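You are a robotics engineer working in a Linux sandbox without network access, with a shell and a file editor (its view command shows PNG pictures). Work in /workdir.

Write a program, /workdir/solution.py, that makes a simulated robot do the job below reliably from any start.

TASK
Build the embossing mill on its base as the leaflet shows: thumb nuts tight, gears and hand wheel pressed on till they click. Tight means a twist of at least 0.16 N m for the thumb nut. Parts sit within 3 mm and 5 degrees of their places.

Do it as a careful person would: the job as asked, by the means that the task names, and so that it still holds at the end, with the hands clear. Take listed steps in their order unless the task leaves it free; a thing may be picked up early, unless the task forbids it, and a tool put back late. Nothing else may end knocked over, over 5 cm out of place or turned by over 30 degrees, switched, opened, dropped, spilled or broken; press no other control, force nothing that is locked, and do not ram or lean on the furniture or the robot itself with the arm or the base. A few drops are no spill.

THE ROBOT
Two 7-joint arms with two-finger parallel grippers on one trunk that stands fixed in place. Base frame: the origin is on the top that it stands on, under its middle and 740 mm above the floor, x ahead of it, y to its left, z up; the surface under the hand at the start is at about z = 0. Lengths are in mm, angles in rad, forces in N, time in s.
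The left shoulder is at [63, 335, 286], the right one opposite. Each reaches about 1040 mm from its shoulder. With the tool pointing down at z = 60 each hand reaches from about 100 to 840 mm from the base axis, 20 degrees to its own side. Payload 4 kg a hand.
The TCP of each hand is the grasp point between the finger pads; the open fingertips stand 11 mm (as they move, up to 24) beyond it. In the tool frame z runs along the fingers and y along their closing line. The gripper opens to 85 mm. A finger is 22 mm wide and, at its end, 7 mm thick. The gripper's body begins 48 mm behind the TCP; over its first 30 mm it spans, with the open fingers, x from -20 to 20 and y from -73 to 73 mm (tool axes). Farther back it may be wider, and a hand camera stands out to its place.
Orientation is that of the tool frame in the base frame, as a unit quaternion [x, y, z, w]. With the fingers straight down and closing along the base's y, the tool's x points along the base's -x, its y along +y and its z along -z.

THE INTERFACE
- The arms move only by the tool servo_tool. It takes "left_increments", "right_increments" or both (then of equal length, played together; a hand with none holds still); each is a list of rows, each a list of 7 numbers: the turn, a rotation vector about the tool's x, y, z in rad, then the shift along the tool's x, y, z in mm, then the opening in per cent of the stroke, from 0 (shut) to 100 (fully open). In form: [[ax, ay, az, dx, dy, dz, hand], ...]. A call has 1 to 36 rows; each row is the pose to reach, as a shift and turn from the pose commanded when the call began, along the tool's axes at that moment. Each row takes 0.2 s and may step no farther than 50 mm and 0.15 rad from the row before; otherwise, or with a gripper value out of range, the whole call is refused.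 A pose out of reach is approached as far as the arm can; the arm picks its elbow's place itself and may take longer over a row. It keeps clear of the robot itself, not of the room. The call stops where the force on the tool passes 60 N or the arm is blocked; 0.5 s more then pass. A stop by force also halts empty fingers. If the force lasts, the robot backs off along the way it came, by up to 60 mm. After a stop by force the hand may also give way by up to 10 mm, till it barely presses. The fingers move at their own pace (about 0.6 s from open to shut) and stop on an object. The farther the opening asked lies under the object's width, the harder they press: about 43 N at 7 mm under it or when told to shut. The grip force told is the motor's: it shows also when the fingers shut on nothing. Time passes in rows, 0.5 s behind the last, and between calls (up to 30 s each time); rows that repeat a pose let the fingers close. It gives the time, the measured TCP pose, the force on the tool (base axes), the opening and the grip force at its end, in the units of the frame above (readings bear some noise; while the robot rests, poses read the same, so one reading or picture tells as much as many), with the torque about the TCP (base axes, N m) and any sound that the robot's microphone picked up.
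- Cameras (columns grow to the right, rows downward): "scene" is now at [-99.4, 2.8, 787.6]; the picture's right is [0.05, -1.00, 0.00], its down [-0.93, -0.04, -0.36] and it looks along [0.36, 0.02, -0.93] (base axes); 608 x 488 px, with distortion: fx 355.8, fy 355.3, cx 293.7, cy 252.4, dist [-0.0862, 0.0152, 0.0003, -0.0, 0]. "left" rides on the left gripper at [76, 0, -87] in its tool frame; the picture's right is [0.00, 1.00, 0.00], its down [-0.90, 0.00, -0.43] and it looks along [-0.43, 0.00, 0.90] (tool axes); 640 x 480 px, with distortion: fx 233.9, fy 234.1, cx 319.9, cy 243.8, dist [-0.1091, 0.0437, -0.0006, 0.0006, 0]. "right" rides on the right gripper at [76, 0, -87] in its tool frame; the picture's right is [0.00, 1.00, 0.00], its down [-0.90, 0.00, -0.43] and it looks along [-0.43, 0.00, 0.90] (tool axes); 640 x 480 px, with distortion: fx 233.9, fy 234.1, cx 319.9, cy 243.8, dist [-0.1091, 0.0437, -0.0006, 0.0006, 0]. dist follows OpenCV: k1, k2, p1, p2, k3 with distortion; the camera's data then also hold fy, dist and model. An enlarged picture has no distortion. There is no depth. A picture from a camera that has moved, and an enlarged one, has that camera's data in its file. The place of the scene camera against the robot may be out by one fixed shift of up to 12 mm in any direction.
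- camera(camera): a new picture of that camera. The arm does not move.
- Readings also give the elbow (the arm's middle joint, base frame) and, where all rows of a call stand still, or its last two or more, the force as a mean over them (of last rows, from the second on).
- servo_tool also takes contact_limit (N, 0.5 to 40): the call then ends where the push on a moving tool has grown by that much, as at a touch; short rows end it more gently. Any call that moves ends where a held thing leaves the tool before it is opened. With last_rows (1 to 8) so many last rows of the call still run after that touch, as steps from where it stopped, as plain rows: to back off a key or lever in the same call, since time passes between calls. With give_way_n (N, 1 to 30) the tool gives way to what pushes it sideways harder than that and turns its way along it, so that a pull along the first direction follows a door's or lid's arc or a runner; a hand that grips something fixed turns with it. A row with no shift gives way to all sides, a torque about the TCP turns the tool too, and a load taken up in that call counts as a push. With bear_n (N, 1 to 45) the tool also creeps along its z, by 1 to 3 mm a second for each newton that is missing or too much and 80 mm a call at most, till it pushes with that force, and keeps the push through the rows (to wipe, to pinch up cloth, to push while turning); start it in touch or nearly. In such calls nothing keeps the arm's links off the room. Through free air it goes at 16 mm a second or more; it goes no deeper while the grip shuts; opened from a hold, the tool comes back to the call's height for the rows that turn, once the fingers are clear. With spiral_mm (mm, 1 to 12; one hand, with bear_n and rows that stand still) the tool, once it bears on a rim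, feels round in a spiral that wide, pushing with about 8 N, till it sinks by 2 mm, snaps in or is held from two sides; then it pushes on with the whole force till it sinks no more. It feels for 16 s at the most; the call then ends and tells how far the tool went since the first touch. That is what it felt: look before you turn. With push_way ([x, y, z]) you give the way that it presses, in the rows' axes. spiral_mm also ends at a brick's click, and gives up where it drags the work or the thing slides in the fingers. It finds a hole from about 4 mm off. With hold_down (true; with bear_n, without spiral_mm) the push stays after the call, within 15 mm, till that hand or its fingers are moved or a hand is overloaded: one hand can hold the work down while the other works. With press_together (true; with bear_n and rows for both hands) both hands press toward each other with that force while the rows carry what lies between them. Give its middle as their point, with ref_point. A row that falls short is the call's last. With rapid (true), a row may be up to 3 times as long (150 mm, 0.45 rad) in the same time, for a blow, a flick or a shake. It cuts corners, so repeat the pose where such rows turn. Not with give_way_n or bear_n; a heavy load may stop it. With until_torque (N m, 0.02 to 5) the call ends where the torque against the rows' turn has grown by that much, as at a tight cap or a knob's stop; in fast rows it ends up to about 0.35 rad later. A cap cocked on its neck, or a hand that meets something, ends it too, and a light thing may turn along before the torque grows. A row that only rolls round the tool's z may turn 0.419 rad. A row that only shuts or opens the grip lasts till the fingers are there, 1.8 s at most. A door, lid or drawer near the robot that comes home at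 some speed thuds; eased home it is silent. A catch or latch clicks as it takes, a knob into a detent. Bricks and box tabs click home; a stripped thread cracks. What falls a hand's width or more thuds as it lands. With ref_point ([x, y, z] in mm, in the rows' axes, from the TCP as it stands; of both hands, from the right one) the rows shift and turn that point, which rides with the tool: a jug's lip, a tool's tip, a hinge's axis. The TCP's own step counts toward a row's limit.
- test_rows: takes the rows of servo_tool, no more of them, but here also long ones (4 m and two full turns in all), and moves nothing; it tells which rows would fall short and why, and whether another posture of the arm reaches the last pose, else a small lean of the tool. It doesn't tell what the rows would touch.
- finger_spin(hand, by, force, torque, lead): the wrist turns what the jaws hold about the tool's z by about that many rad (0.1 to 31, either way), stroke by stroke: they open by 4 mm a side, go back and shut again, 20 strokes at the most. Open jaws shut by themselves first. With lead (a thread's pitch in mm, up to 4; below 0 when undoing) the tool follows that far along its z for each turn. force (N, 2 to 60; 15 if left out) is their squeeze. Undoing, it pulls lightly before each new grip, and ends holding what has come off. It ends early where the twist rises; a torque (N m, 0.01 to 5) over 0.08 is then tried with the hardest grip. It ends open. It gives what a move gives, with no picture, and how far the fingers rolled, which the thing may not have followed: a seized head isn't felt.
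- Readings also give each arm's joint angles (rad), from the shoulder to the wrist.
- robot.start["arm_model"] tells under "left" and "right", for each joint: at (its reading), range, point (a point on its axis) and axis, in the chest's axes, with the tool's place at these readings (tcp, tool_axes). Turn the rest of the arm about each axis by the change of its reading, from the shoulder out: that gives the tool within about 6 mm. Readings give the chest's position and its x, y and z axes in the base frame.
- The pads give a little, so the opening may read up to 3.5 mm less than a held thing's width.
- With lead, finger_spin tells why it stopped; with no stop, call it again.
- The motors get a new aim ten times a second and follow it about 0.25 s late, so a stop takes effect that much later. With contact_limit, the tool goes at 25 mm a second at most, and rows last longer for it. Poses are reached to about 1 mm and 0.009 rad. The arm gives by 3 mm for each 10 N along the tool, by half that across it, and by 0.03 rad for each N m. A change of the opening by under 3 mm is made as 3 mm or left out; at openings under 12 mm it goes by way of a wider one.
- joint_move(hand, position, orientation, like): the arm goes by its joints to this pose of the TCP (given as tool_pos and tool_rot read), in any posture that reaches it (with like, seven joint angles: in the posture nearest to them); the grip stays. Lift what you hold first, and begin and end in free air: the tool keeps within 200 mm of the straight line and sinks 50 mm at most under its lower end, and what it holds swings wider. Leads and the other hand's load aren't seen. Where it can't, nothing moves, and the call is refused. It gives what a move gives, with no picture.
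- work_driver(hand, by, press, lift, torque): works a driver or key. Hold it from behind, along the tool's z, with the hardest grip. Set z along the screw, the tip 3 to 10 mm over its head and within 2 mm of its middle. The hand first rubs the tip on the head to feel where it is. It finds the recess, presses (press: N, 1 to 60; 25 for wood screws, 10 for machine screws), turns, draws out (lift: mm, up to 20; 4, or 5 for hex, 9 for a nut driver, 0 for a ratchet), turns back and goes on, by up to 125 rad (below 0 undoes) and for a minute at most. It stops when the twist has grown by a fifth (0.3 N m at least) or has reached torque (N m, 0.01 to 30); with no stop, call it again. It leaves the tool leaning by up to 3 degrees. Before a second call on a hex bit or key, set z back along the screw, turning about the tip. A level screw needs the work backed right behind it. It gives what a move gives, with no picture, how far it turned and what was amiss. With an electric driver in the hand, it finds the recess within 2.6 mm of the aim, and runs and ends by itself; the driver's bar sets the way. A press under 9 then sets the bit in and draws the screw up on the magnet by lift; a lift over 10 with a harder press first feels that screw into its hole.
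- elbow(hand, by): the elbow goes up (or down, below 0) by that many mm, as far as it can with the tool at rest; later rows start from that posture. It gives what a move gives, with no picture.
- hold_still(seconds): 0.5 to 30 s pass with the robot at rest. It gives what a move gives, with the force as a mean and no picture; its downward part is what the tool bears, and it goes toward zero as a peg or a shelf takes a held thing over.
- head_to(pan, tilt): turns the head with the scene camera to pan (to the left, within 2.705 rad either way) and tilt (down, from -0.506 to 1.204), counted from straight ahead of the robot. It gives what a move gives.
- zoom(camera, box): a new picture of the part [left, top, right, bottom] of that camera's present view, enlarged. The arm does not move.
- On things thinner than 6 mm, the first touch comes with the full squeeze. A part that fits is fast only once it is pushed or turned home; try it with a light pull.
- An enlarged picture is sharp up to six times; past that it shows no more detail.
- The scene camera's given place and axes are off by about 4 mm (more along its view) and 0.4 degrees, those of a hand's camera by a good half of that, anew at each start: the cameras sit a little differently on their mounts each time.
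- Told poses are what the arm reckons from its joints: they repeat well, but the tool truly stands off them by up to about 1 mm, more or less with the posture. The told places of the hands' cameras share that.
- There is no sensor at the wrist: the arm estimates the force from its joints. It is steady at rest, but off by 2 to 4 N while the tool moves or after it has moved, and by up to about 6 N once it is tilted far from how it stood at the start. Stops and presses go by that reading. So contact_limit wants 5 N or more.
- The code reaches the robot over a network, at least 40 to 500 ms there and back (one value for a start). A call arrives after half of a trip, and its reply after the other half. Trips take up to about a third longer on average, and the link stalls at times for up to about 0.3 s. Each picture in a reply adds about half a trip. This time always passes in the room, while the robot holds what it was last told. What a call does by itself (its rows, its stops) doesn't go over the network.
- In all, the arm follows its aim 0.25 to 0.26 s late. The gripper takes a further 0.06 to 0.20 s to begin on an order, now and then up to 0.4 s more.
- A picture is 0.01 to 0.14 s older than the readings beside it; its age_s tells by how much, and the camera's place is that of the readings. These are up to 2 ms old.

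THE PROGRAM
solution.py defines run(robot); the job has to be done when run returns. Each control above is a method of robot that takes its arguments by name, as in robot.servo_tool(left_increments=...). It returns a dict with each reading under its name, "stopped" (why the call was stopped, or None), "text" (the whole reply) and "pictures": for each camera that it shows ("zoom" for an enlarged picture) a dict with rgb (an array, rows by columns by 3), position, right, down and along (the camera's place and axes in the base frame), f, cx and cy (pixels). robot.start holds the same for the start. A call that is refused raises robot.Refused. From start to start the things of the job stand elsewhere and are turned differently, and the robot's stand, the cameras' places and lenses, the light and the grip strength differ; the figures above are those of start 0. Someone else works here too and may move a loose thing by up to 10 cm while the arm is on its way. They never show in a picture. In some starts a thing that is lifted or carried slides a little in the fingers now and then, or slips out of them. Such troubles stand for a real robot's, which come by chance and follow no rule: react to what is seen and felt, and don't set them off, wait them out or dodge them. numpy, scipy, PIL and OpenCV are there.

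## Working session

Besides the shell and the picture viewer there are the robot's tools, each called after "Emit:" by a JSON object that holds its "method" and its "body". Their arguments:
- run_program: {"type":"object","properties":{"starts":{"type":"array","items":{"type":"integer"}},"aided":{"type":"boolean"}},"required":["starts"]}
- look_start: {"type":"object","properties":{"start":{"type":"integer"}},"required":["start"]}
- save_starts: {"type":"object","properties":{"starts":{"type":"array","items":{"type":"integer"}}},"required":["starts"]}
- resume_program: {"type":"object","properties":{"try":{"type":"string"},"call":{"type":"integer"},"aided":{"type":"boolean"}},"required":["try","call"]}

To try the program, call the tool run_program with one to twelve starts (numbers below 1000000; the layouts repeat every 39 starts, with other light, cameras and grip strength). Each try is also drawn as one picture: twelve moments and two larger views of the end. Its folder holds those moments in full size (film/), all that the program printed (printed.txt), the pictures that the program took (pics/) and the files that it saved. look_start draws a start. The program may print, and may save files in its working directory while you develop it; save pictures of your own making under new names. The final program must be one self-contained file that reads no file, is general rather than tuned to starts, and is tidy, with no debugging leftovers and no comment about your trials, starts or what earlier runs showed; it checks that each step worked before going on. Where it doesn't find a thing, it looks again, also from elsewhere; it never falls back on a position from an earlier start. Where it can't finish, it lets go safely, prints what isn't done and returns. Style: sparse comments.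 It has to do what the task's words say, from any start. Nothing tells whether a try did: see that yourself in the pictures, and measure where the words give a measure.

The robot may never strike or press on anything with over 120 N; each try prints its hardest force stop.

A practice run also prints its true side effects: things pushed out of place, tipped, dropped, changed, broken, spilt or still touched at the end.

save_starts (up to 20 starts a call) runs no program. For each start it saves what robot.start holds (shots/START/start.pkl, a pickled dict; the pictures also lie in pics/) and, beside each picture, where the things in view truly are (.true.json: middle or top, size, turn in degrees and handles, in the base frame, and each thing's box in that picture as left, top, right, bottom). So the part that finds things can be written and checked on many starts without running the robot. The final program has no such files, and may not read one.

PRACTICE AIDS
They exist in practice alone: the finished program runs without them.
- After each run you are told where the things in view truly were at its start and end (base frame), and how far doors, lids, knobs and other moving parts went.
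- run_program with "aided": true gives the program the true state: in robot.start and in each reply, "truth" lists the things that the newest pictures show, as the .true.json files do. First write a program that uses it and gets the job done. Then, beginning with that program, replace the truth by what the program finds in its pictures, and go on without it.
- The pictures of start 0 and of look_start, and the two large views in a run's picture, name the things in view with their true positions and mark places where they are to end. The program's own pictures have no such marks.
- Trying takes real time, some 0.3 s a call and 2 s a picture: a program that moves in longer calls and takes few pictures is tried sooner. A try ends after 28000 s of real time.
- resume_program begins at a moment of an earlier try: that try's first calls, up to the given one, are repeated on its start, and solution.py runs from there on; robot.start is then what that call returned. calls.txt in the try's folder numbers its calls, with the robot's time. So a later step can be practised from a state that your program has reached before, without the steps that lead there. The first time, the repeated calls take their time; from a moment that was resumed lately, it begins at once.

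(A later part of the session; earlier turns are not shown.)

```bash
cd /workdir && cat src/30_parts.py src/40_detect.py
```

```text
# ---------------------------------------------------------------- the kit
# Mill frame: origin under the middle of the base, x along the feed, y along the rollers, the gears at -y.

PLATE, POST_TOP, PEG_TOP, LOWER_AXIS, UPPER_AXIS, TOOTH = 14.0, 144.0, 34.0, 54.0, 94.0, 2 * pi / 22
THREAD, PITCH, TWIST, CRADLE_HEIGHT = 8.0, 1.25, 0.24, 6.0
POSTS = [(x, y) for y in (70, -70) for x in (30, -30)]
TRIANGLE = np.array([[0, -94, PLATE], [8, -85, PLATE], [-8, -85, PLATE]])
HALF_TURN = [np.eye(4), turn(Z * pi)]


def rolls(axis, n):
    return [turn(axis * 2 * pi * k / n) for k in range(n)]


class Pinch:
    """Two opposite faces, or lines, that the pads can take: their middle, closing axis, width and extent."""

    def __init__(self, middle, axis, width, half, pose=np.eye(4)):
        grid = np.stack(np.meshgrid(*[spaced(-h, h, 1.5) for h in half]), -1).reshape(-1, 3)
        self.points, self.axis, self.width = carry(pose, grid + middle), pose[:3, :3] @ axis, width


def box_pinches(solid):
    return [Pinch(solid.mid, axis, 2 * solid.half @ axis, solid.half * (1 - axis)) for axis in np.eye(3) if solid.half @ axis < 36]


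def disc_pinches(radius, z, flat):
    middle, half = Z * np.mean(z), (z[1] - z[0]) / 2
    across = [Pinch(middle, Y, 2 * radius, (flat, 0, half), T) for T in rolls(Z, 24)[:12]]
    return across + [Pinch(middle, Z, 2 * half, (0.7 * radius, 0.7 * radius, 0))]


class Kind:
    """A sort of part. twins: turns that leave it as good on its seat; rests: how it can lie: the usual way,
    a quarter turn from it, the others; span: the turn after which it looks the same lying the usual way;
    entry: its way out of the seat until it is free; drop: how far above the seat it may be let go;
    bare: how far the fingertips should stay above its underside; levels: the heights it lies at, the usual one first."""

    def __init__(self, name, colour, shape, pinches=(), twins=HALF_TURN, rests=(), span=pi, entry=0.0, drop=0.0, trim='steel',
                 lookalikes=HALF_TURN[:1], bare=1.5, levels=(0,)):
        self.name, self.colour, self.trim, self.shape, self.pinches = name, colour, trim, shape, pinches
        self.twins, self.span, self.entry, self.drop, self.lookalikes, self.bare = twins, span, entry, drop, lookalikes, bare
        self.round, self.detail, self.levels, self.rests = len(twins) > 20, shape, levels, []
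        for vector in [0 * Z, *rests]:
            T = turn(vector) @ shift(-shape.mid)
            self.rests.append(shift(0, 0, -carry(T, shape.corners)[:, 2].min()) @ T)

    def rest_of(self, pose):
        return int(np.argmax([max((rest @ T)[2, :3] @ pose[2, :3] for T in self.twins) for rest in self.rests]))

    def laid(self, rest):
        """The poses in this rest that differ by more than a turn about the vertical."""
        return list({tuple(np.round((self.rests[rest] @ T)[2, :3], 2) + 0): self.rests[rest] @ T for T in self.twins}.values())

    def height(self, pose):
        return max(carry(pose, s.corners())[:, 2].max() for s in self.shape.solids if s.painted)


def bar(name, colour, height, grooves, flips, **more):
    body = Solid(42, 10, (0, height))
    cuts = [rod(4.7, (0, height), x) for x in (-30, 30)] + [axle(6.3, 10, z) for z in grooves]
    lips = [segment((x, -10, z), (x, 10, z), 2, 1.5) for x in (-6.3, 6.3) for z in grooves]
    twins = HALF_TURN + [shift(0, 0, height) @ turn(X * pi) @ T for T in HALF_TURN if flips]
    rests = [Y * pi / 2, X * pi / 2] + [X * pi] * (not flips)
    return Kind(name, colour, Shape([body], cuts, lips), box_pinches(body), twins, rests, **more)


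def roller(name, colour, end, **more):
    ends = [axle(6, (59, 83), painted=False), axle(6, (-83, -59), painted=False), axle(4.5, (-end, -83), painted=False)]
    leans = [turn(Y * a) for a in (0, 0.17, -0.17, 0.34, -0.34)]
    pinches = [Pinch(0 * X, X, 31.2, (0, 45, 0), T) for T in leans]
    return Kind(name, colour, Shape([axle(16.3, 59)] + ends), pinches, leans, span=2 * pi, lookalikes=HALF_TURN,
                levels=(CRADLE_HEIGHT - 0.6, -0.6), **more)


def gear(name, colour, entry):
    angles = (np.arange(22)[:, None] * TOOTH + [-0.09, -0.035, 0.035, 0.09]).ravel()
    rim = np.tile([18, 21.5, 21.5, 18], 22)[:, None] * np.c_[np.cos(angles), np.sin(angles), 0 * angles]
    shape = Shape([rod(21.3, (0, 12), edged=False)], [rod(4.9, (0, 12))], [polygon(rim + Z * z, 2) for z in (0, 12)])
    return Kind(name, colour, shape, disc_pinches(20.2, (0, 12), 4.5), rolls(Z, 22), [X * pi / 2], TOOTH, entry, lookalikes=rolls(Z, 44)[:2])


def base_shape():
    solids = [Solid(79.6, 94.6, (0, PLATE))]
    for x, y in POSTS:
        a, b = np.sign([x, y])
        solids += [rod(4, (PLATE, POST_TOP - 2), x, y, painted=False), rod(2.9, (POST_TOP - 2, POST_TOP), x, y, painted=False),
                   rod(4, (PLATE, PEG_TOP - 3), 50 * a, 36 * b, painted=False), rod(5, (PLATE, 16), 68 * a, 83 * b, painted=False)]
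    return Shape(solids, step=3)


TABLE_TOP, TABLE_FOOT, HANDLE = Solid(27, 57, (48, 55)), Solid(14, 48, (0, 24)), Solid(8, 25, (8, 32), painted=False)
BASE = Kind('base', 'plate', base_shape())
LEAFLET = Shape([Solid((0, 25), 211, (0, 297), edged=False), Solid((25, 110), 150, (50, 200), edged=False)])
FEED_TABLE = Kind('feed table', 'grey', Shape([TABLE_TOP, Solid(6, 48, (24, 48)), TABLE_FOOT], step=3),
                  [box_pinches(TABLE_TOP)[0], box_pinches(TABLE_FOOT)[0], Pinch(27.5 * Z, Z, 55, (14, 28, 0))],
                  rests=[X * np.arctan(48 / 9), Y * np.arctan(48 / 13), X * pi], entry=PEG_TOP - PLATE, drop=2)
FEED_TABLE.detail = Shape([TABLE_TOP], lines=[segment((-22, y, 55), (22, y, 55), 7) for y in range(-50, 51, 10)], step=2.5)
CHEEK = bar('side cheek', 'green', 40, [40], False, entry=POST_TOP - PLATE, drop=8)
WHITE_BEARING = bar('white bearing', 'white', 40, [0, 40], True, entry=POST_TOP - 54, drop=4)
BLACK_BEARING = bar('black bearing', 'black', 18, [0], False, entry=POST_TOP - 94, drop=12)
PAD = bar('pressure pad', 'red', 8, [], True, entry=POST_TOP - 112, drop=4)
PLAIN_ROLLER = roller('plain roller', 'steel', 113, entry=22, drop=22)
PATTERNED_ROLLER = roller('patterned roller', 'brass', 95, entry=16, drop=3)
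BRIDGE = Kind('top bridge', 'green', Shape([Solid(42, 82, (0, 8)), HANDLE], [rod(4.7, (0, 8), x, y) for x, y in POSTS], step=3),
              box_pinches(HANDLE)[:1], entry=POST_TOP - 120, drop=2, trim='black')
NUT = Kind('thumb nut', 'brass', Shape([rod(12.8, (6, 18)), rod(8.2, (0, 6))], [rod(4.35, (0, 18))]),
           disc_pinches(12.8, (6, 18), 2), rolls(Z, 24), [X * pi / 2, X * pi], span=0.01, entry=POST_TOP - 128, bare=4.5)
YELLOW_GEAR, BLUE_GEAR = gear('yellow gear', 'yellow', 12), gear('blue gear', 'blue', 30)
WHEEL = Kind('hand wheel', 'pink', Shape([rod(28, (4, 18)), rod(9, (0, 4)), rod(3.7, (18, 24), 19, edged=False, painted=False),
                                          rod(6.8, (24, 40), 19, painted=False)], [rod(4.9, (0, 18))]),
             disc_pinches(28, (4, 18), 3), rolls(Z, 24), [Y * pi / 2, Y * (pi + 0.5)], span=2 * pi, entry=18, trim='black')


def on_shaft(y, z):
    return shift(0, y, z) @ turn(X * pi / 2)


STEPS = [
    (FEED_TABLE, [shift(x, 0, PLATE) for x in (50, -50)]),
    (CHEEK, [shift(0, y, PLATE) for y in (70, -70)]),
    (PLAIN_ROLLER, [shift(0, 0, LOWER_AXIS)]),
    (WHITE_BEARING, [shift(0, y, 54) for y in (70, -70)]),
    (PATTERNED_ROLLER, [shift(0, 0, UPPER_AXIS)]),
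    (BLACK_BEARING, [shift(0, y, 94) for y in (70, -70)]),
    (PAD, [shift(0, y, 112) for y in (70, -70)]),
    (BRIDGE, [shift(0, 0, 120)]),
    (NUT, [shift(x, y, 128) for x, y in POSTS]),
    (YELLOW_GEAR, [on_shaft(-83, UPPER_AXIS) @ turn(Z * TOOTH / 2)]),
    (BLUE_GEAR, [on_shaft(-83, LOWER_AXIS)]),
    (WHEEL, [on_shaft(-95, LOWER_AXIS)]),
]
CRADLE = Shape([Solid(54, y, (0, z), edged=False) for y, z in ((52, CRADLE_HEIGHT), ((34, 46), 9), ((-46, -34), 9))])


# ---------------------------------------------------------------- finding things

# Ranges of lightness, redness and blueness, as logarithms of the ratio to the bench top's own colour.
COLOURS = {
    'bench': ((-0.9, 0.3), (-0.05, 0.05), (-0.04, 0.05)),
    'white': ((0.15, 1.2), (0.07, 0.22), (-0.24, -0.09)),
    'grey': ((-0.25, 0.42), (0.09, 0.22), (-0.16, -0.04)),
    'steel': ((-0.35, 1.3), (0.09, 0.24), (-0.2, -0.04)),
    'wood': ((-0.3, 0.5), (0.22, 0.3), (-0.4, -0.28)),
    'black': ((-2.5, -0.2), (0.09, 0.25), (-0.18, -0.02)),
    'green': ((-0.9, 0.5), (-0.55, -0.15), (-0.3, -0.08)),
    'red': ((-1.8, 0.0), (0.75, 1.8), (-0.35, -0.03)),
    'brass': ((-0.9, 0.4), (0.22, 0.5), (-1.3, -0.5)),
    'yellow': ((-0.3, 0.7), (0.2, 0.55), (-1.9, -0.6)),
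    'blue': ((-1.2, 0.0), (-0.7, -0.15), (0.22, 0.8)),
    'pink': ((-0.9, 0.3), (0.5, 1.1), (0.03, 0.4)),
}


def shades(rgb):
    log = np.log(rgb + 8)
    return np.stack([log[..., 1], log[..., 0] - log[..., 1], log[..., 2] - log[..., 1]], -1)


def paint(mask, view, corners, value):
    if (carry(inv(view.pose), corners)[:, 2] > 5).any():
        pixels = np.clip(view.project(corners), -2e4, 2e4)
        cv2.fillConvexPoly(mask, cv2.convexHull(np.round(pixels * 4).astype(np.int32)), value, shift=2)


class Colours:
    """Tells for each pixel of a view how well it goes with each colour."""

    def __init__(self, view, over_bench):
        self.view, self.over_bench, self.masks = view, over_bench, {}
        shade = shades(view.image)
        some = shade[self.free(0) > 0][::7] if self.free(0).sum() > 500 else shade[::5, ::5].reshape(-1, 3)
        blueness = some[:, 2] - some[:, 1]
        shade -= np.median(some[blueness >= min(np.median(blueness), np.percentile(blueness, 85) - 0.05)], 0)
        miss = {}
        for name, ranges in COLOURS.items():
            lo, hi = np.array(ranges, np.float32).T
            off = np.maximum(np.maximum(lo - shade, shade - hi), 0) / np.float32([0.12, 0.035, 0.035])
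            miss[name] = norm(off, axis=-1)
        least = np.min(list(miss.values()), 0)
        self.fits = {name: np.exp(-(m - least) ** 2) for name, m in miss.items()}
        self.fits['plate'], self.fits['white'] = self.fits['white'], self.fits['white'] * self.paler(shade)

    def paler(self, shade):
        """How clearly each pixel is paler than the bench round it, which glare can bleach too."""
        pale = np.clip(128 + 150 * (shade @ np.float32([1, 1, -1])) * self.free(0), 0, 255)
        zoom = 0.15 * norm(self.view.ground(self.view.size / 2, 0) - self.view.eye) / self.view.f
        small = cv2.resize(np.uint8(pale), tuple(np.clip(self.view.size * zoom, 4, 300).astype(int)), interpolation=cv2.INTER_AREA)
        around = cv2.resize(cv2.medianBlur(small, 15), tuple(self.view.size))
        return np.where(self.free(0) > 0, np.clip((pale - around) / 12, 0, 1), 1)

    def free(self, height):
        """The pixels through which a thing of this height on the bench could be seen."""
        level = int(np.ceil(height / 20)) * 20
        if level not in self.masks:
            pixels = np.stack(np.meshgrid(*[spaced(4, n - 5, 5) for n in self.view.size]), -1)
            points = self.view.ground(pixels.reshape(-1, 2), level)
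            seen = self.over_bench(points)
            seen[seen] = self.view.shows(points[seen])
            self.masks[level] = cv2.resize(np.float32(seen.reshape(pixels.shape[:2])), tuple(self.view.size), interpolation=cv2.INTER_NEAREST)
        return self.masks[level]

    def layers(self, kind, free):
        return cv2.merge([self.fits[kind.colour], free, free * (1 - self.fits[kind.trim])])

    def stencil(self, shape, pose, zoom, corner, size):
        """Weights over the painted faces, the bare ends and the band round the outline, in a window of the shrunken view."""
        window = self.view.window(zoom, corner)
        faces, whole = np.zeros((2, size, size), np.uint8)
        for solid in sorted(shape.solids, key=lambda s: carry(pose, s.mid)[2]):
            corners = carry(pose, solid.corners())
            paint(whole, window, corners, 1)
            paint(faces, window, corners, int(solid.painted))
            if solid.painted:
                on_side = solid.axis is not None and abs(pose[2, solid.axis]) < 0.7
                paint(faces, window, corners[(corners[:, 2] > corners[:, 2].max() - 3) | on_side], 4)
        band = cv2.dilate(whole, np.ones((7, 7), np.uint8)) - whole
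        return [np.float32(m / max(m.sum(), 1)) for m in (faces, whole * (faces == 0), band)]

    def matches(self, kind, rest, near, reach):
        """Poses in which the part, lying in this rest, would explain the patches of its colour; the best first."""
        view, shape = self.view, kind.shape
        middle, free = carry(rest, shape.mid), self.free(kind.height(rest))
        span = 2 * pi if kind.rest_of(rest) else kind.span
        zoom = min(1.0, norm(near - view.eye) / view.f / np.clip(shape.radius / 30, 1.0, 2.5))
        layers = cv2.resize(self.layers(kind, free), None, fx=zoom, fy=zoom, interpolation=cv2.INTER_AREA)
        rows, columns = np.nonzero(cv2.blur(layers[..., 0] * layers[..., 1], (5, 5)) > 0.8)
        spots = view.ground((np.c_[columns, rows] + 0.5) / zoom - 0.5, middle[2])
        spots = spots[norm(spots[:, :2] - near[:2], axis=1) < reach]
        cell, yaws, found = max(50.0, shape.radius), spaced(0, span, max(0.1, 8 / shape.radius)), []
        while len(spots):
            spot = spots[norm(spots - spots[0], axis=1) < cell].mean(0)
            spots = spots[1:][norm(spots[1:] - spot, axis=1) > cell]
            scale = zoom * view.f / ((spot - view.eye) @ view.pose[:3, 2])
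            half, play = int(1.3 * shape.radius * scale) + 6, int(cell * scale)
            corner = np.round((view.project(spot) + 0.5) * zoom - 0.5).astype(int) - half
            hit, seen, wrong = cv2.split(cv2.warpAffine(layers, np.c_[np.eye(2), play - corner], (2 * (half + play) + 1,) * 2))
            hit = hit * seen + (0.2 + 0.5 * hit) * (1 - seen)
            scores = []
            for yaw in yaws:
                faces, ends, band = self.stencil(shape, shift(spot * (1, 1, 0)) @ turn(Z * yaw) @ rest, zoom, corner, 2 * half + 1)
                score = cv2.matchTemplate(hit, faces - band, cv2.TM_CCORR)
                scores.append(score - 0.3 * cv2.matchTemplate(wrong, ends, cv2.TM_CCORR) if ends.any() else score)
            best, which = np.max(scores, 0), np.argmax(scores, 0)
            while best.max() > 0.25:
                row, column = np.unravel_index(best.argmax(), best.shape)
                place = view.ground(view.project(spot) + (np.array([column, row]) - play) / zoom, middle[2])
                found.append((best[row, column], place, yaws[which[row, column]]))
                cv2.circle(best, (int(column), int(row)), int(max(20, 0.6 * shape.radius) * scale), 0, -1)
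        distinct = []
        for score, place, yaw in sorted(found, key=lambda f: -f[0]):
            if all(norm(place - other) > max(20, 0.6 * shape.radius) for _, other, _ in distinct):
                distinct.append((score, place, yaw))
        return [(score, shift(place * (1, 1, 0)) @ turn(Z * yaw) @ rest) for score, place, yaw in distinct]

    def score(self, kind, pose):
        """How well the colour fills the outline and stops at it, and the share of the part that is in sight."""
        view, shape = self.view, kind.shape
        spot, free = carry(pose, shape.mid), self.free(kind.height(pose))
        zoom = min(1.0, norm(spot - view.eye) / view.f / 1.2)
        half = int(1.3 * shape.radius * zoom * view.f / max((spot - view.eye) @ view.pose[:3, 2], 60)) + 6
        corner = np.round((view.project(spot) + 0.5) * zoom - 0.5).astype(int) - half
        faces, ends, band = self.stencil(shape, pose, zoom, corner, 2 * half + 1)
        M = np.c_[zoom * np.eye(2), (zoom - 1) / 2 - corner]
        hit, seen, wrong = cv2.split(cv2.warpAffine(self.layers(kind, free), M, faces.shape))
        share = (seen * faces).sum()
        inside, outside = (hit * seen * faces).sum() / max(share, 0.01), (hit * (0.6 + 0.4 * seen) * band).sum()
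        return inside - outside - 0.3 * (wrong * ends).sum(), share
```

```bash
cd /workdir && cat src/50_arm.py src/60_world.py
```

```text
# ---------------------------------------------------------------- the robot's build

def fingertip(gap):
    """How far the fingers reach past the TCP at this opening."""
    return np.sqrt(57.5 ** 2 - (gap / 2 - 5.5) ** 2) - 33


@functools.lru_cache(None)
def hand_shape(gap, slim=False):
    """The hand with room to spare or, if slim, only what surely hides a held part from its camera."""
    g, tip = gap / 2, fingertip(gap)
    finger = [(11, (g, g + 7.5), (tip - 38, tip)), (7.5, (g, g + 13.5), (tip - 40, tip - 7)), (14, (g, g + 33), (tip - 60, tip - 40)),
              (19.5, (g if slim else min(g, 7 + g / 3), g + 13), (-80, tip - 43)), (14, (g, g / 2 + 53), (-66, tip - 56))]
    boxes = finger + [(x, (-b, -a), z) for x, (a, b), z in finger]
    if slim:
        return Shape([Solid(*box, edged=False) for box in boxes + [(20, 42, (-95, -60))]])
    boxes += [(20, 42, (-95, -48)), (14, 69, (-98, -56 - g / 4)), (30, 38, (-95, -79)), ((-58, -30), 20, (-122, -79)),
              ((62, 102), 16, (-120, -89)), ((30, 90), 12, (-122, -104)), ((30, 86), 46, (-172, -141))]
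    return Shape([Solid(*box, edged=False) for box in boxes] + [rod(39, (-150, -95), edged=False), rod(47, (-175, -141), edged=False)])


COLUMN = Shape([rod(48, (0, 240), edged=False), rod(66, (230, 335), edged=False), Solid((-72, 0), 44, (0, 90), edged=False)])


def mast(pan):
    T = turn(Z * pan)
    return [(block(47, 47, (0, 100), 2), T), (block((-75, 82), 28, (92, 118)), T), (block((-200, -50), 70, (650, 850)), T),
            strut(carry(T, (-10, 0, 100)), carry(T, (-138, 0, 660)), 32)]


def zyz(R):
    """Both sets of angles about z, y and z that make up each rotation."""
    a = np.c_[np.arctan2(R[:, 1, 2], R[:, 0, 2]), np.arccos(np.clip(R[:, 2, 2], -1, 1)), np.arctan2(R[:, 2, 1], -R[:, 2, 0])]
    return a, a * (1, -1, 1) + (pi, 0, pi)


class Chain:
    """An arm's kinematics; joint angles come in rows."""

    def __init__(self, model, chest):
        self.at, (self.lo, self.hi) = np.array(model['at']), np.array(model['range']).T
        self.point, axis = carry(chest, model['point']), unit(np.array(model['axis'])) @ chest[:3, :3].T
        self.axis, self.cross = axis, np.array([np.cross(np.eye(3), a) for a in axis])
        self.tool = chest @ frame(Rotation.from_matrix(np.array(model['tool_axes']).T).as_matrix(), model['tcp'])
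        upright, P, A = (a[0] for a in self.fk(np.zeros(7)))
        self.upright, self.sign = upright[:3, :3], np.sign(A.sum(1))
        self.shoulder = np.r_[P[0, :2], P[1, 2]]
        self.upper, self.fore, self.hand = P[3, 2] - P[1, 2], P[5, 2] - P[3, 2], upright[2, 3] - P[5, 2]

    def fk(self, q):
        q = np.atleast_2d(q) - self.at
        steps = np.eye(3) + np.sin(q)[..., None, None] * self.cross + (1 - np.cos(q))[..., None, None] * (self.cross @ self.cross)
        R, t, P, A = np.eye(3), 0, np.empty((len(q), 7, 3)), np.empty((len(q), 7, 3))
        for i in range(7):
            P[:, i], A[:, i] = R @ self.point[i] + t, R @ self.axis[i]
            R = R @ steps[:, i]
            t = P[:, i] - R @ self.point[i]
        T = np.tile(np.eye(4), (len(q), 1, 1))
        T[:, :3, :3], T[:, :3, 3] = R, t
        return T @ self.tool, P, A

    def reach(self, q, goal, steps=2):
        """The nearest joint angles for the goal, which is how the arm itself follows a row, and the miss that is left."""
        for k in range(steps + 1):
            T, P, A = self.fk(q)
            R = goal[:3, :3] @ T[:, :3, :3].transpose(0, 2, 1)
            miss = np.hstack([(goal[:3, 3] - T[:, :3, 3]) / 300, (R[:, [2, 0, 1], [1, 2, 0]] - R[:, [1, 2, 0], [2, 0, 1]]) / 2])
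            if k == steps:
                return q, 300 * norm(miss, axis=1)
            arms, i, j = (T[:, None, :3, 3] - P) / 300, [1, 2, 0], [2, 0, 1]
            J = np.concatenate([A[..., i] * arms[..., j] - A[..., j] * arms[..., i], A], 2)
            step = (J @ np.linalg.solve(J.transpose(0, 2, 1) @ J + 1e-4 * np.eye(6), miss[..., None]))[..., 0]
            q = q + step * np.minimum(1, 0.5 / (np.abs(step).max(1, keepdims=True) + 1e-9))

    def follow(self, q, poses):
        """Joint angles along the poses, for each of the first postures; nan from where the arm cannot follow."""
        track = [np.atleast_2d(q)]
        alive = np.ones(len(track[0]), bool)
        for pose in poses:
            q = np.full_like(track[0], np.nan)
            if alive.any():
                ahead, miss = self.reach(track[-1][alive], pose)
                good = (miss < 1.5) & self.within(ahead) & (np.abs(ahead - track[-1][alive]).max(1) < 0.6)
                alive[alive] = good
                q[alive] = ahead[good]
            track.append(q)
        return np.stack(track, 1)

    def within(self, q, spare=0.0):
        return ((q > self.lo + 0.05 + spare) & (q < self.hi - 0.05 - spare)).all(-1) & (q[..., 3] > 0.3 + spare)

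    def postures(self, goal):
        """Joint angles for the goal with the elbow up or swung aside."""
        wrist = goal[:3, 3] - self.hand * goal[:3, 2] - self.shoulder
        bend = (wrist @ wrist - self.upper ** 2 - self.fore ** 2) / (2 * self.upper * self.fore)
        if not np.cos(self.hi[3]) < bend < 0.97:
            return np.zeros((0, 7))
        bend = np.arccos(bend)
        lean = np.arctan2(norm(wrist[:2]), wrist[2]) - np.arctan2(self.fore * np.sin(bend), self.upper + self.fore * np.cos(bend))
        swings = np.array([0, 0.2, -0.2, 0.45, -0.45, 0.75, -0.75, 1.1, -1.1])
        upper = Rotation.from_rotvec(np.outer(swings, unit(wrist))) * Rotation.from_euler('ZY', [np.arctan2(wrist[1], wrist[0]), lean])
        fore = (upper * Rotation.from_rotvec(Y * bend)).inv().as_matrix() @ goal[:3, :3] @ self.upright.T
        q = np.vstack([np.c_[a, np.full(len(a), bend), b] for a in zyz(upper.as_matrix()) for b in zyz(fore)]) * self.sign
        q = (q + pi) % (2 * pi) - pi
        q, miss = self.reach(q[(np.abs(q[:, 2]) < 2.2) & (np.abs(q[:, 4]) < 2.2)], goal)
        return q[(miss < 1) & self.within(q)]

    def clearance(self, q, obstacles):
        """The room that is left round the links, up to 48 mm, for joint angles of any shape."""
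        T, P, _ = self.fk(np.nan_to_num(q.reshape(-1, 7)))
        joints = np.stack([P[:, 1], P[:, 3], P[:, 5], P[:, 6]], 1)
        along = np.r_[np.linspace(0.4, 1, 5), np.linspace(1.15, 2, 7), np.linspace(2.3, 2.9, 3)]
        link, part = np.minimum(along.astype(int), 2), (along - np.minimum(along.astype(int), 2))[:, None]
        points = joints[:, link] * (1 - part) + joints[:, link + 1] * part
        room = (np.minimum(distances(points, obstacles, 110), points[..., 2]) - np.where(along == 1, 62, 50)).min(1)
        own = norm(points[:, 7:] - np.clip(points[:, 7:], self.shoulder * (1, 1, 0), self.shoulder), axis=2).min(1) - 105
        return np.where(np.isnan(q[..., 0]), -1, np.minimum(room, own).reshape(q.shape[:-1]))

    def swing(self, q):
        """How far the elbow is swung from its highest place."""
        P = self.fk(q)[1]
        along = P[:, 5] - P[:, 1]
        return np.arccos(np.clip((unit(np.cross(along, P[:, 3] - P[:, 1])) * unit(np.cross(along, Z))).sum(1), -1, 1))

    def awkward(self, q):
        return self.swing(q) + np.maximum(np.abs(q) - (2.5, 1.8, 1.5, 2.35, 1.3, 1.85, 2.3), 0) @ (1, 1, 0.5, 2, 1, 2, 1)

    def column(self):
        return COLUMN, shift(self.shoulder * (1, 1, 0))

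    def stood_up(self):
        return [self.column(), strut(self.shoulder, self.shoulder + (-45, 0, 470), 60)]

    def links(self, q):
        P = self.fk(q)[1][0]
        return [strut(P[1], P[3] + 45 * unit(P[3] - P[1]), 58), strut(P[3], P[5] + 40 * unit(P[5] - P[3]), 52), strut(P[5], P[6], 47)]


def line(start, *ends, step=48.0):
    """Poses along straight moves from start through the ends, as rows may take them."""
    poses = []
    for end in ends:
        n = max(apart(start, end) / step, angle(start, end) / 0.14)
        n = int(np.ceil(n - 1e-4))
        poses += [between(start, end, k / n) for k in range(1, n + 1)]
        start = end
    return poses


def upright(yaw, tilt=0.0):
    """The tool pointing down, its fingers swung by tilt to the camera's side."""
    return turn(Z * yaw) @ turn(Y * (pi + tilt))


# ---------------------------------------------------------------- what stands where

PERCHES, LEANS = (14, 30, 52, 75, 100, 128), [(0, 0), (0.45, 0), (-0.45, 0), (0, 0.4), (0, -0.4)]


class Thing:
    def __init__(self, kind, pose, eye=None):
        self.kind, self.pose, self.eye = kind, pose, eye
        self.seat, self.score = None, 0.0

    @property
    def body(self):
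        return self.kind.shape, self.pose

    @property
    def middle(self):
        return carry(self.pose, self.kind.shape.mid)

    @property
    def points(self):
        return carry(self.pose, self.kind.shape.skin)

    def surround(self, scale):
        return self.middle + scale * (carry(self.pose, self.kind.shape.corners) - self.middle)

    def overlap(self, bodies):
        return -distances(np.vstack([self.points, self.middle]), bodies, 1).min()

    def in_line_with(self, other):
        """The share of this thing's picture that the other one covers, in front of it or behind."""
        beyond = self.eye + 2 * (self.points[::5] - self.eye)
        return other.kind.shape.hides(carry(inv(other.pose), beyond), carry(inv(other.pose), self.eye), 0).mean()


def lying(views, kind, pose, spread, others=()):
    """The pose of a thing on the bench, moved onto its edges."""
    reaches = [r for r in (6, 4, 2.5) if r <= spread] + [2, 1.5, 1, 0.7]
    return fit_pose(views, kind.shape, pose, [spread, spread, 0.6, 0.003, 0.003, 0.15], reaches, others=others)


def leaning(view, kind, pose, way):
    """The pose, first leant about the part's long and short level axes, moved freely onto its edges."""
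    axes = pose[:3, :3].T * (1, 1, 0)
    x = unit(axes[np.argmax(norm(axes, axis=1) * kind.shape.box.half)])
    middle = shift(carry(pose, kind.shape.mid))
    start = middle @ turn(way[0] * x + way[1] * np.cross(Z, x)) @ inv(middle) @ pose
    return fit_pose([view], kind.shape, start, [4, 4, 6, 0.12, 0.12, 0.1], [6, 5, 4, 3, 2.5, 2, 1.5, 1, 0.7])


def base_in(view, guess):
    """The base's pose by one view alone, and how well it fits."""
    found = []
    for way in (0 * X, X, -X, Y, -Y):
        pose = fit_pose([view], BASE.shape, guess @ shift(7 * way), [10, 10, 4, 0.008, 0.008, 0.02], [9, 7, 5, 4, 3, 2, 1.5, 1, 0.6])
        found.append((edge_score(view, BASE.shape, pose)[0], pose))
    return max(found, key=lambda f: f[0])


def hand_eye(views, mill):
    """The correction of the camera's seat and the base's pose that bring the views to agree, if three of them do."""
    start = shift(*mill[:2, 3], 0) @ turn(Z * rotvec(mill)[2])
    sigma = np.array([12, 12, 0.4, 0.001, 0.001, 0.03, 3, 3, 4, 0.006, 0.006, 0.006])

    def expected(view, x):
        return view.told @ inv(nudge(x[6:])) @ inv(view.told) @ start @ nudge(x[:6])

    def miss(view, pose, x):
        local, change = carry(inv(view.told) @ pose, 40 * Z), inv(view.told) @ pose @ inv(expected(view, x)) @ view.told
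        return np.r_[(carry(change, local) - local) / (0.6, 0.6, 0.8), rotvec(change) / 0.002]

    seen = [(view, *base_in(view, start)) for view in views]
    good = [(view, pose) for view, score, pose in seen if score > max(0.45, 0.8 * max(s[1] for s in seen))]
    x = sigma * least_squares(lambda u: np.concatenate([u] + [miss(*g, u * sigma) for g in good]), 0 * sigma, loss='soft_l1', f_scale=2).x
    if sum(np.abs(miss(*g, x)).max() < 4 for g in good) >= 3:
        return nudge(x[6:]), start @ nudge(x[:6])


class World:
    def __init__(self, pan):
        self.mast, self.room, self.furniture, self.things, self.upset = mast(pan), [], [], [], set()
        self.mill, self.bench = np.eye(4), np.array([[-300, -800], [900, 800]])

    def over_bench(self, points, margin=0.0):
        local = carry(inv(self.mill), points)[..., :2]
        return ((local > self.bench[0] + margin) & (local < self.bench[1] - margin)).all(-1)

    @property
    def loose(self):
        return [t for t in self.things if t.seat is None]

    @property
    def built(self):
        return [(BASE.shape, self.mill)] + [t.body for t in self.things if t.seat is not None]

    @property
    def fixed(self):
        return self.furniture + self.mast[:1] + self.built

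    def spots(self, step, margin):
        return carry(self.mill, [(x, y, 10) for x in spaced(*self.bench[:, 0] + (margin, -margin), step)
                                 for y in spaced(*self.bench[:, 1] + (margin, -margin), step)])

    def known(self, kind):
        return [t for t in self.loose if t.kind is kind]

    def forget(self, thing):
        self.things = [t for t in self.things if t is not thing]

    def wanted(self, kind):
        return sum(len(seats) for k, seats in STEPS if k is kind) - sum(t.kind is kind and t.seat is not None for t in self.things)

    def obstacles(self, but=None):
        return self.room + self.mast + self.furniture + [(BASE.shape, self.mill)] + [t.body for t in self.things if t is not but]

    def find_base(self, view):
        colours = Colours(view, self.over_bench)
        found = []
        for _, pose in colours.matches(BASE, np.eye(4), 300 * X, 500)[:4]:
            pose = fit_pose([view], BASE.shape, pose, [8, 8, 8, 0.005, 0.005, 0.1], [8, 6, 4, 3, 2])
            found.append((colours.score(BASE, pose)[0] + edge_score(view, BASE.shape, pose)[0], pose))
        score, pose = max(found, key=lambda f: f[0], default=(0, None))
        if score < 0.8:
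            raise Trouble('the base is not to be seen')
        return pose

    def face_triangle(self, views):
        patch = (TRIANGLE + TRIANGLE.mean(0)) / 2
        redness = [max(shades(v.sample(v.project(carry(self.mill @ T, patch))[None]))[..., 1].mean() for v in views) for T in HALF_TURN]
        self.mill = self.mill @ HALF_TURN[int(np.argmax(redness))]

    def find_room(self, view):
        """The bench's edges, the walls behind it and beside the gears, and the leaflet that leans behind the mill."""
        self.bench = np.array([[-500, -900], [700, 900]])
        colours = Colours(view, self.over_bench)
        blue = cv2.erode(np.uint8((colours.fits['bench'] * colours.free(0)) > 0.8), np.ones((3, 3), np.uint8))
        _, labels, stats, _ = cv2.connectedComponentsWithStats(blue)
        rows, columns = np.nonzero(np.isin(labels, 1 + np.flatnonzero(stats[1:, 4] > 0.15 * stats[1:, 4].max())))
        spots = carry(inv(self.mill), view.ground(np.c_[columns, rows], self.mill[2, 3]))[:, :2]
        self.set_room(np.percentile(spots, [0.15, 99.85], axis=0) + [[-5], [5]])
        rim = np.array([(0, y, 0) for y in spaced(-205, 205, 10)] + [(0, y, z) for y in (-210, 210) for z in spaced(5, 125, 6)])
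        out = np.where(rim[:, 2:] == 0, -Z, np.sign(rim[:, 1:2]) * Y)
        known = colours.free(0)
        bare = colours.fits['bench'] * known + 0.5 * (1 - known)

        def contrast(T):
            pixels = np.float32(view.project(carry(T, [rim + 6 * out, rim - 6 * out])))
            return np.subtract(*cv2.remap(bare, pixels, None, cv2.INTER_LINEAR).mean(1))

        places = [self.mill @ shift(x, y, 0) @ turn(Y * pi / 6) for x in range(200, 320, 4) for y in range(-160, 161, 4)]
        self.furniture = [(LEAFLET, max(places, key=contrast))]

    def set_room(self, bench):
        self.bench = (front, right), (back, left) = bench
        walls = [((back, back + 500), 2000, 2000), (2000, (right - 500, right), 2000)]
        next_bench = [((200, back), (left + 40, 2000), (0, 290)), ((front, back), (left + 20, 2000), (0, 60))]
        self.room = [(block(*bounds), self.mill) for bounds in walls + next_bench]

    def guesses(self, colours, kind, near, reach, levels):
        """Poses worth a closer fit; a kind that has been upset may lie any way up."""
        for rest, level in itertools.product(kind.rests if kind in self.upset else kind.rests[:1], levels):
            for _, pose in colours.matches(kind, shift(0, 0, level) @ rest, near, reach)[:self.wanted(kind) + 2]:
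                middle = shift(carry(pose, kind.shape.mid))
                yield from [middle @ T @ inv(middle) @ pose for T in HALF_TURN] if kind.rest_of(rest) else [pose @ T for T in kind.lookalikes]
        for thing in self.known(kind):
            errors = np.array(kind.levels) - carry(thing.pose, kind.shape.corners)[:, 2].min()
            yield shift(0, 0, min(errors, key=abs) * (np.abs(errors).min() < 3)) @ thing.pose

    def borne(self, thing):
        """Whether the thing rests on the bench as it can, or else on something that is known."""
        lowest = thing.points[:, 2].min()
        level = max((rest @ T)[2, :3] @ thing.pose[2, :3] for rest in thing.kind.rests for T in thing.kind.twins) > 0.98
        others = [t.body for t in self.loose if t.kind is not thing.kind or norm(t.middle - thing.middle) > 15]
        return lowest > -3 and (level and lowest < thing.kind.levels[0] + 5 or distances(thing.points, self.fixed + others, 6).min() < 5)

    def candidates(self, view, near, reach, stray):
        colours, found = Colours(view, functools.partial(self.over_bench, margin=8)), []
        for kind in (k for k, _ in STEPS if self.wanted(k)):
            levels = (kind.levels if kind in self.upset else kind.levels[:1]) + PERCHES * (kind is stray)
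            for guess in self.guesses(colours, kind, near, reach, levels):
                if norm((carry(guess, kind.shape.mid) - near)[:2]) > reach or np.less(colours.score(kind, guess), (0.15, 0.3)).any():
                    continue
                poses = [lying([view], kind, guess, 4)]
                if kind in self.upset and reach < 300:
                    poses += [leaning(view, kind, poses[0], way) for way in LEANS[:None if kind is stray else 1]]
                for i, pose in enumerate(poses):
                    thing = Thing(kind, pose, view.eye)
                    (colour, share), (edges, _) = colours.score(kind, pose), edge_score(view, *thing.body)
                    unusual = 0.2 * (i > 0 or thing.points[:, 2].min() > 9) + 0.03 * (kind.rest_of(pose) > 0)
                    thing.score = (colour + edges) * min(1, 0.4 + 0.7 * share) - unusual
                    if colour > 0.3 and edges > 0.3 and thing.overlap(self.fixed) < 4.4 and self.borne(thing):
                        found.append(thing)
        stale = [t for t in self.loose if norm((t.middle - near)[:2]) < reach - 10 and colours.score(t.kind, t.pose)[1] > 0.7]
        return found, stale

    def update(self, views, near, reach, stray=None):
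        """Takes in the loose things that the views show within reach of a place; the stray kind may lean or perch."""
        results = [self.candidates(view, near, reach, stray) for view in views]
        seen = []
        for thing in sorted((t for found, _ in results for t in found), key=lambda t: -t.score):
            room = sum(t.kind is thing.kind for t in seen) < self.wanted(thing.kind)
            clear = thing.score > (1.1 if thing.kind.rest_of(thing.pose) else 0.85)
            if room and clear and thing.overlap([t.body for t in seen]) < 3 and all(thing.in_line_with(t) < 0.6 for t in seen):
                seen.append(thing)
        stale = [t for _, gone in results for t in gone]
        keep = [t for t in self.things if t.seat is not None or (t not in stale and t.overlap([s.body for s in seen]) < 3)]
        self.things = keep + seen
        return seen
```

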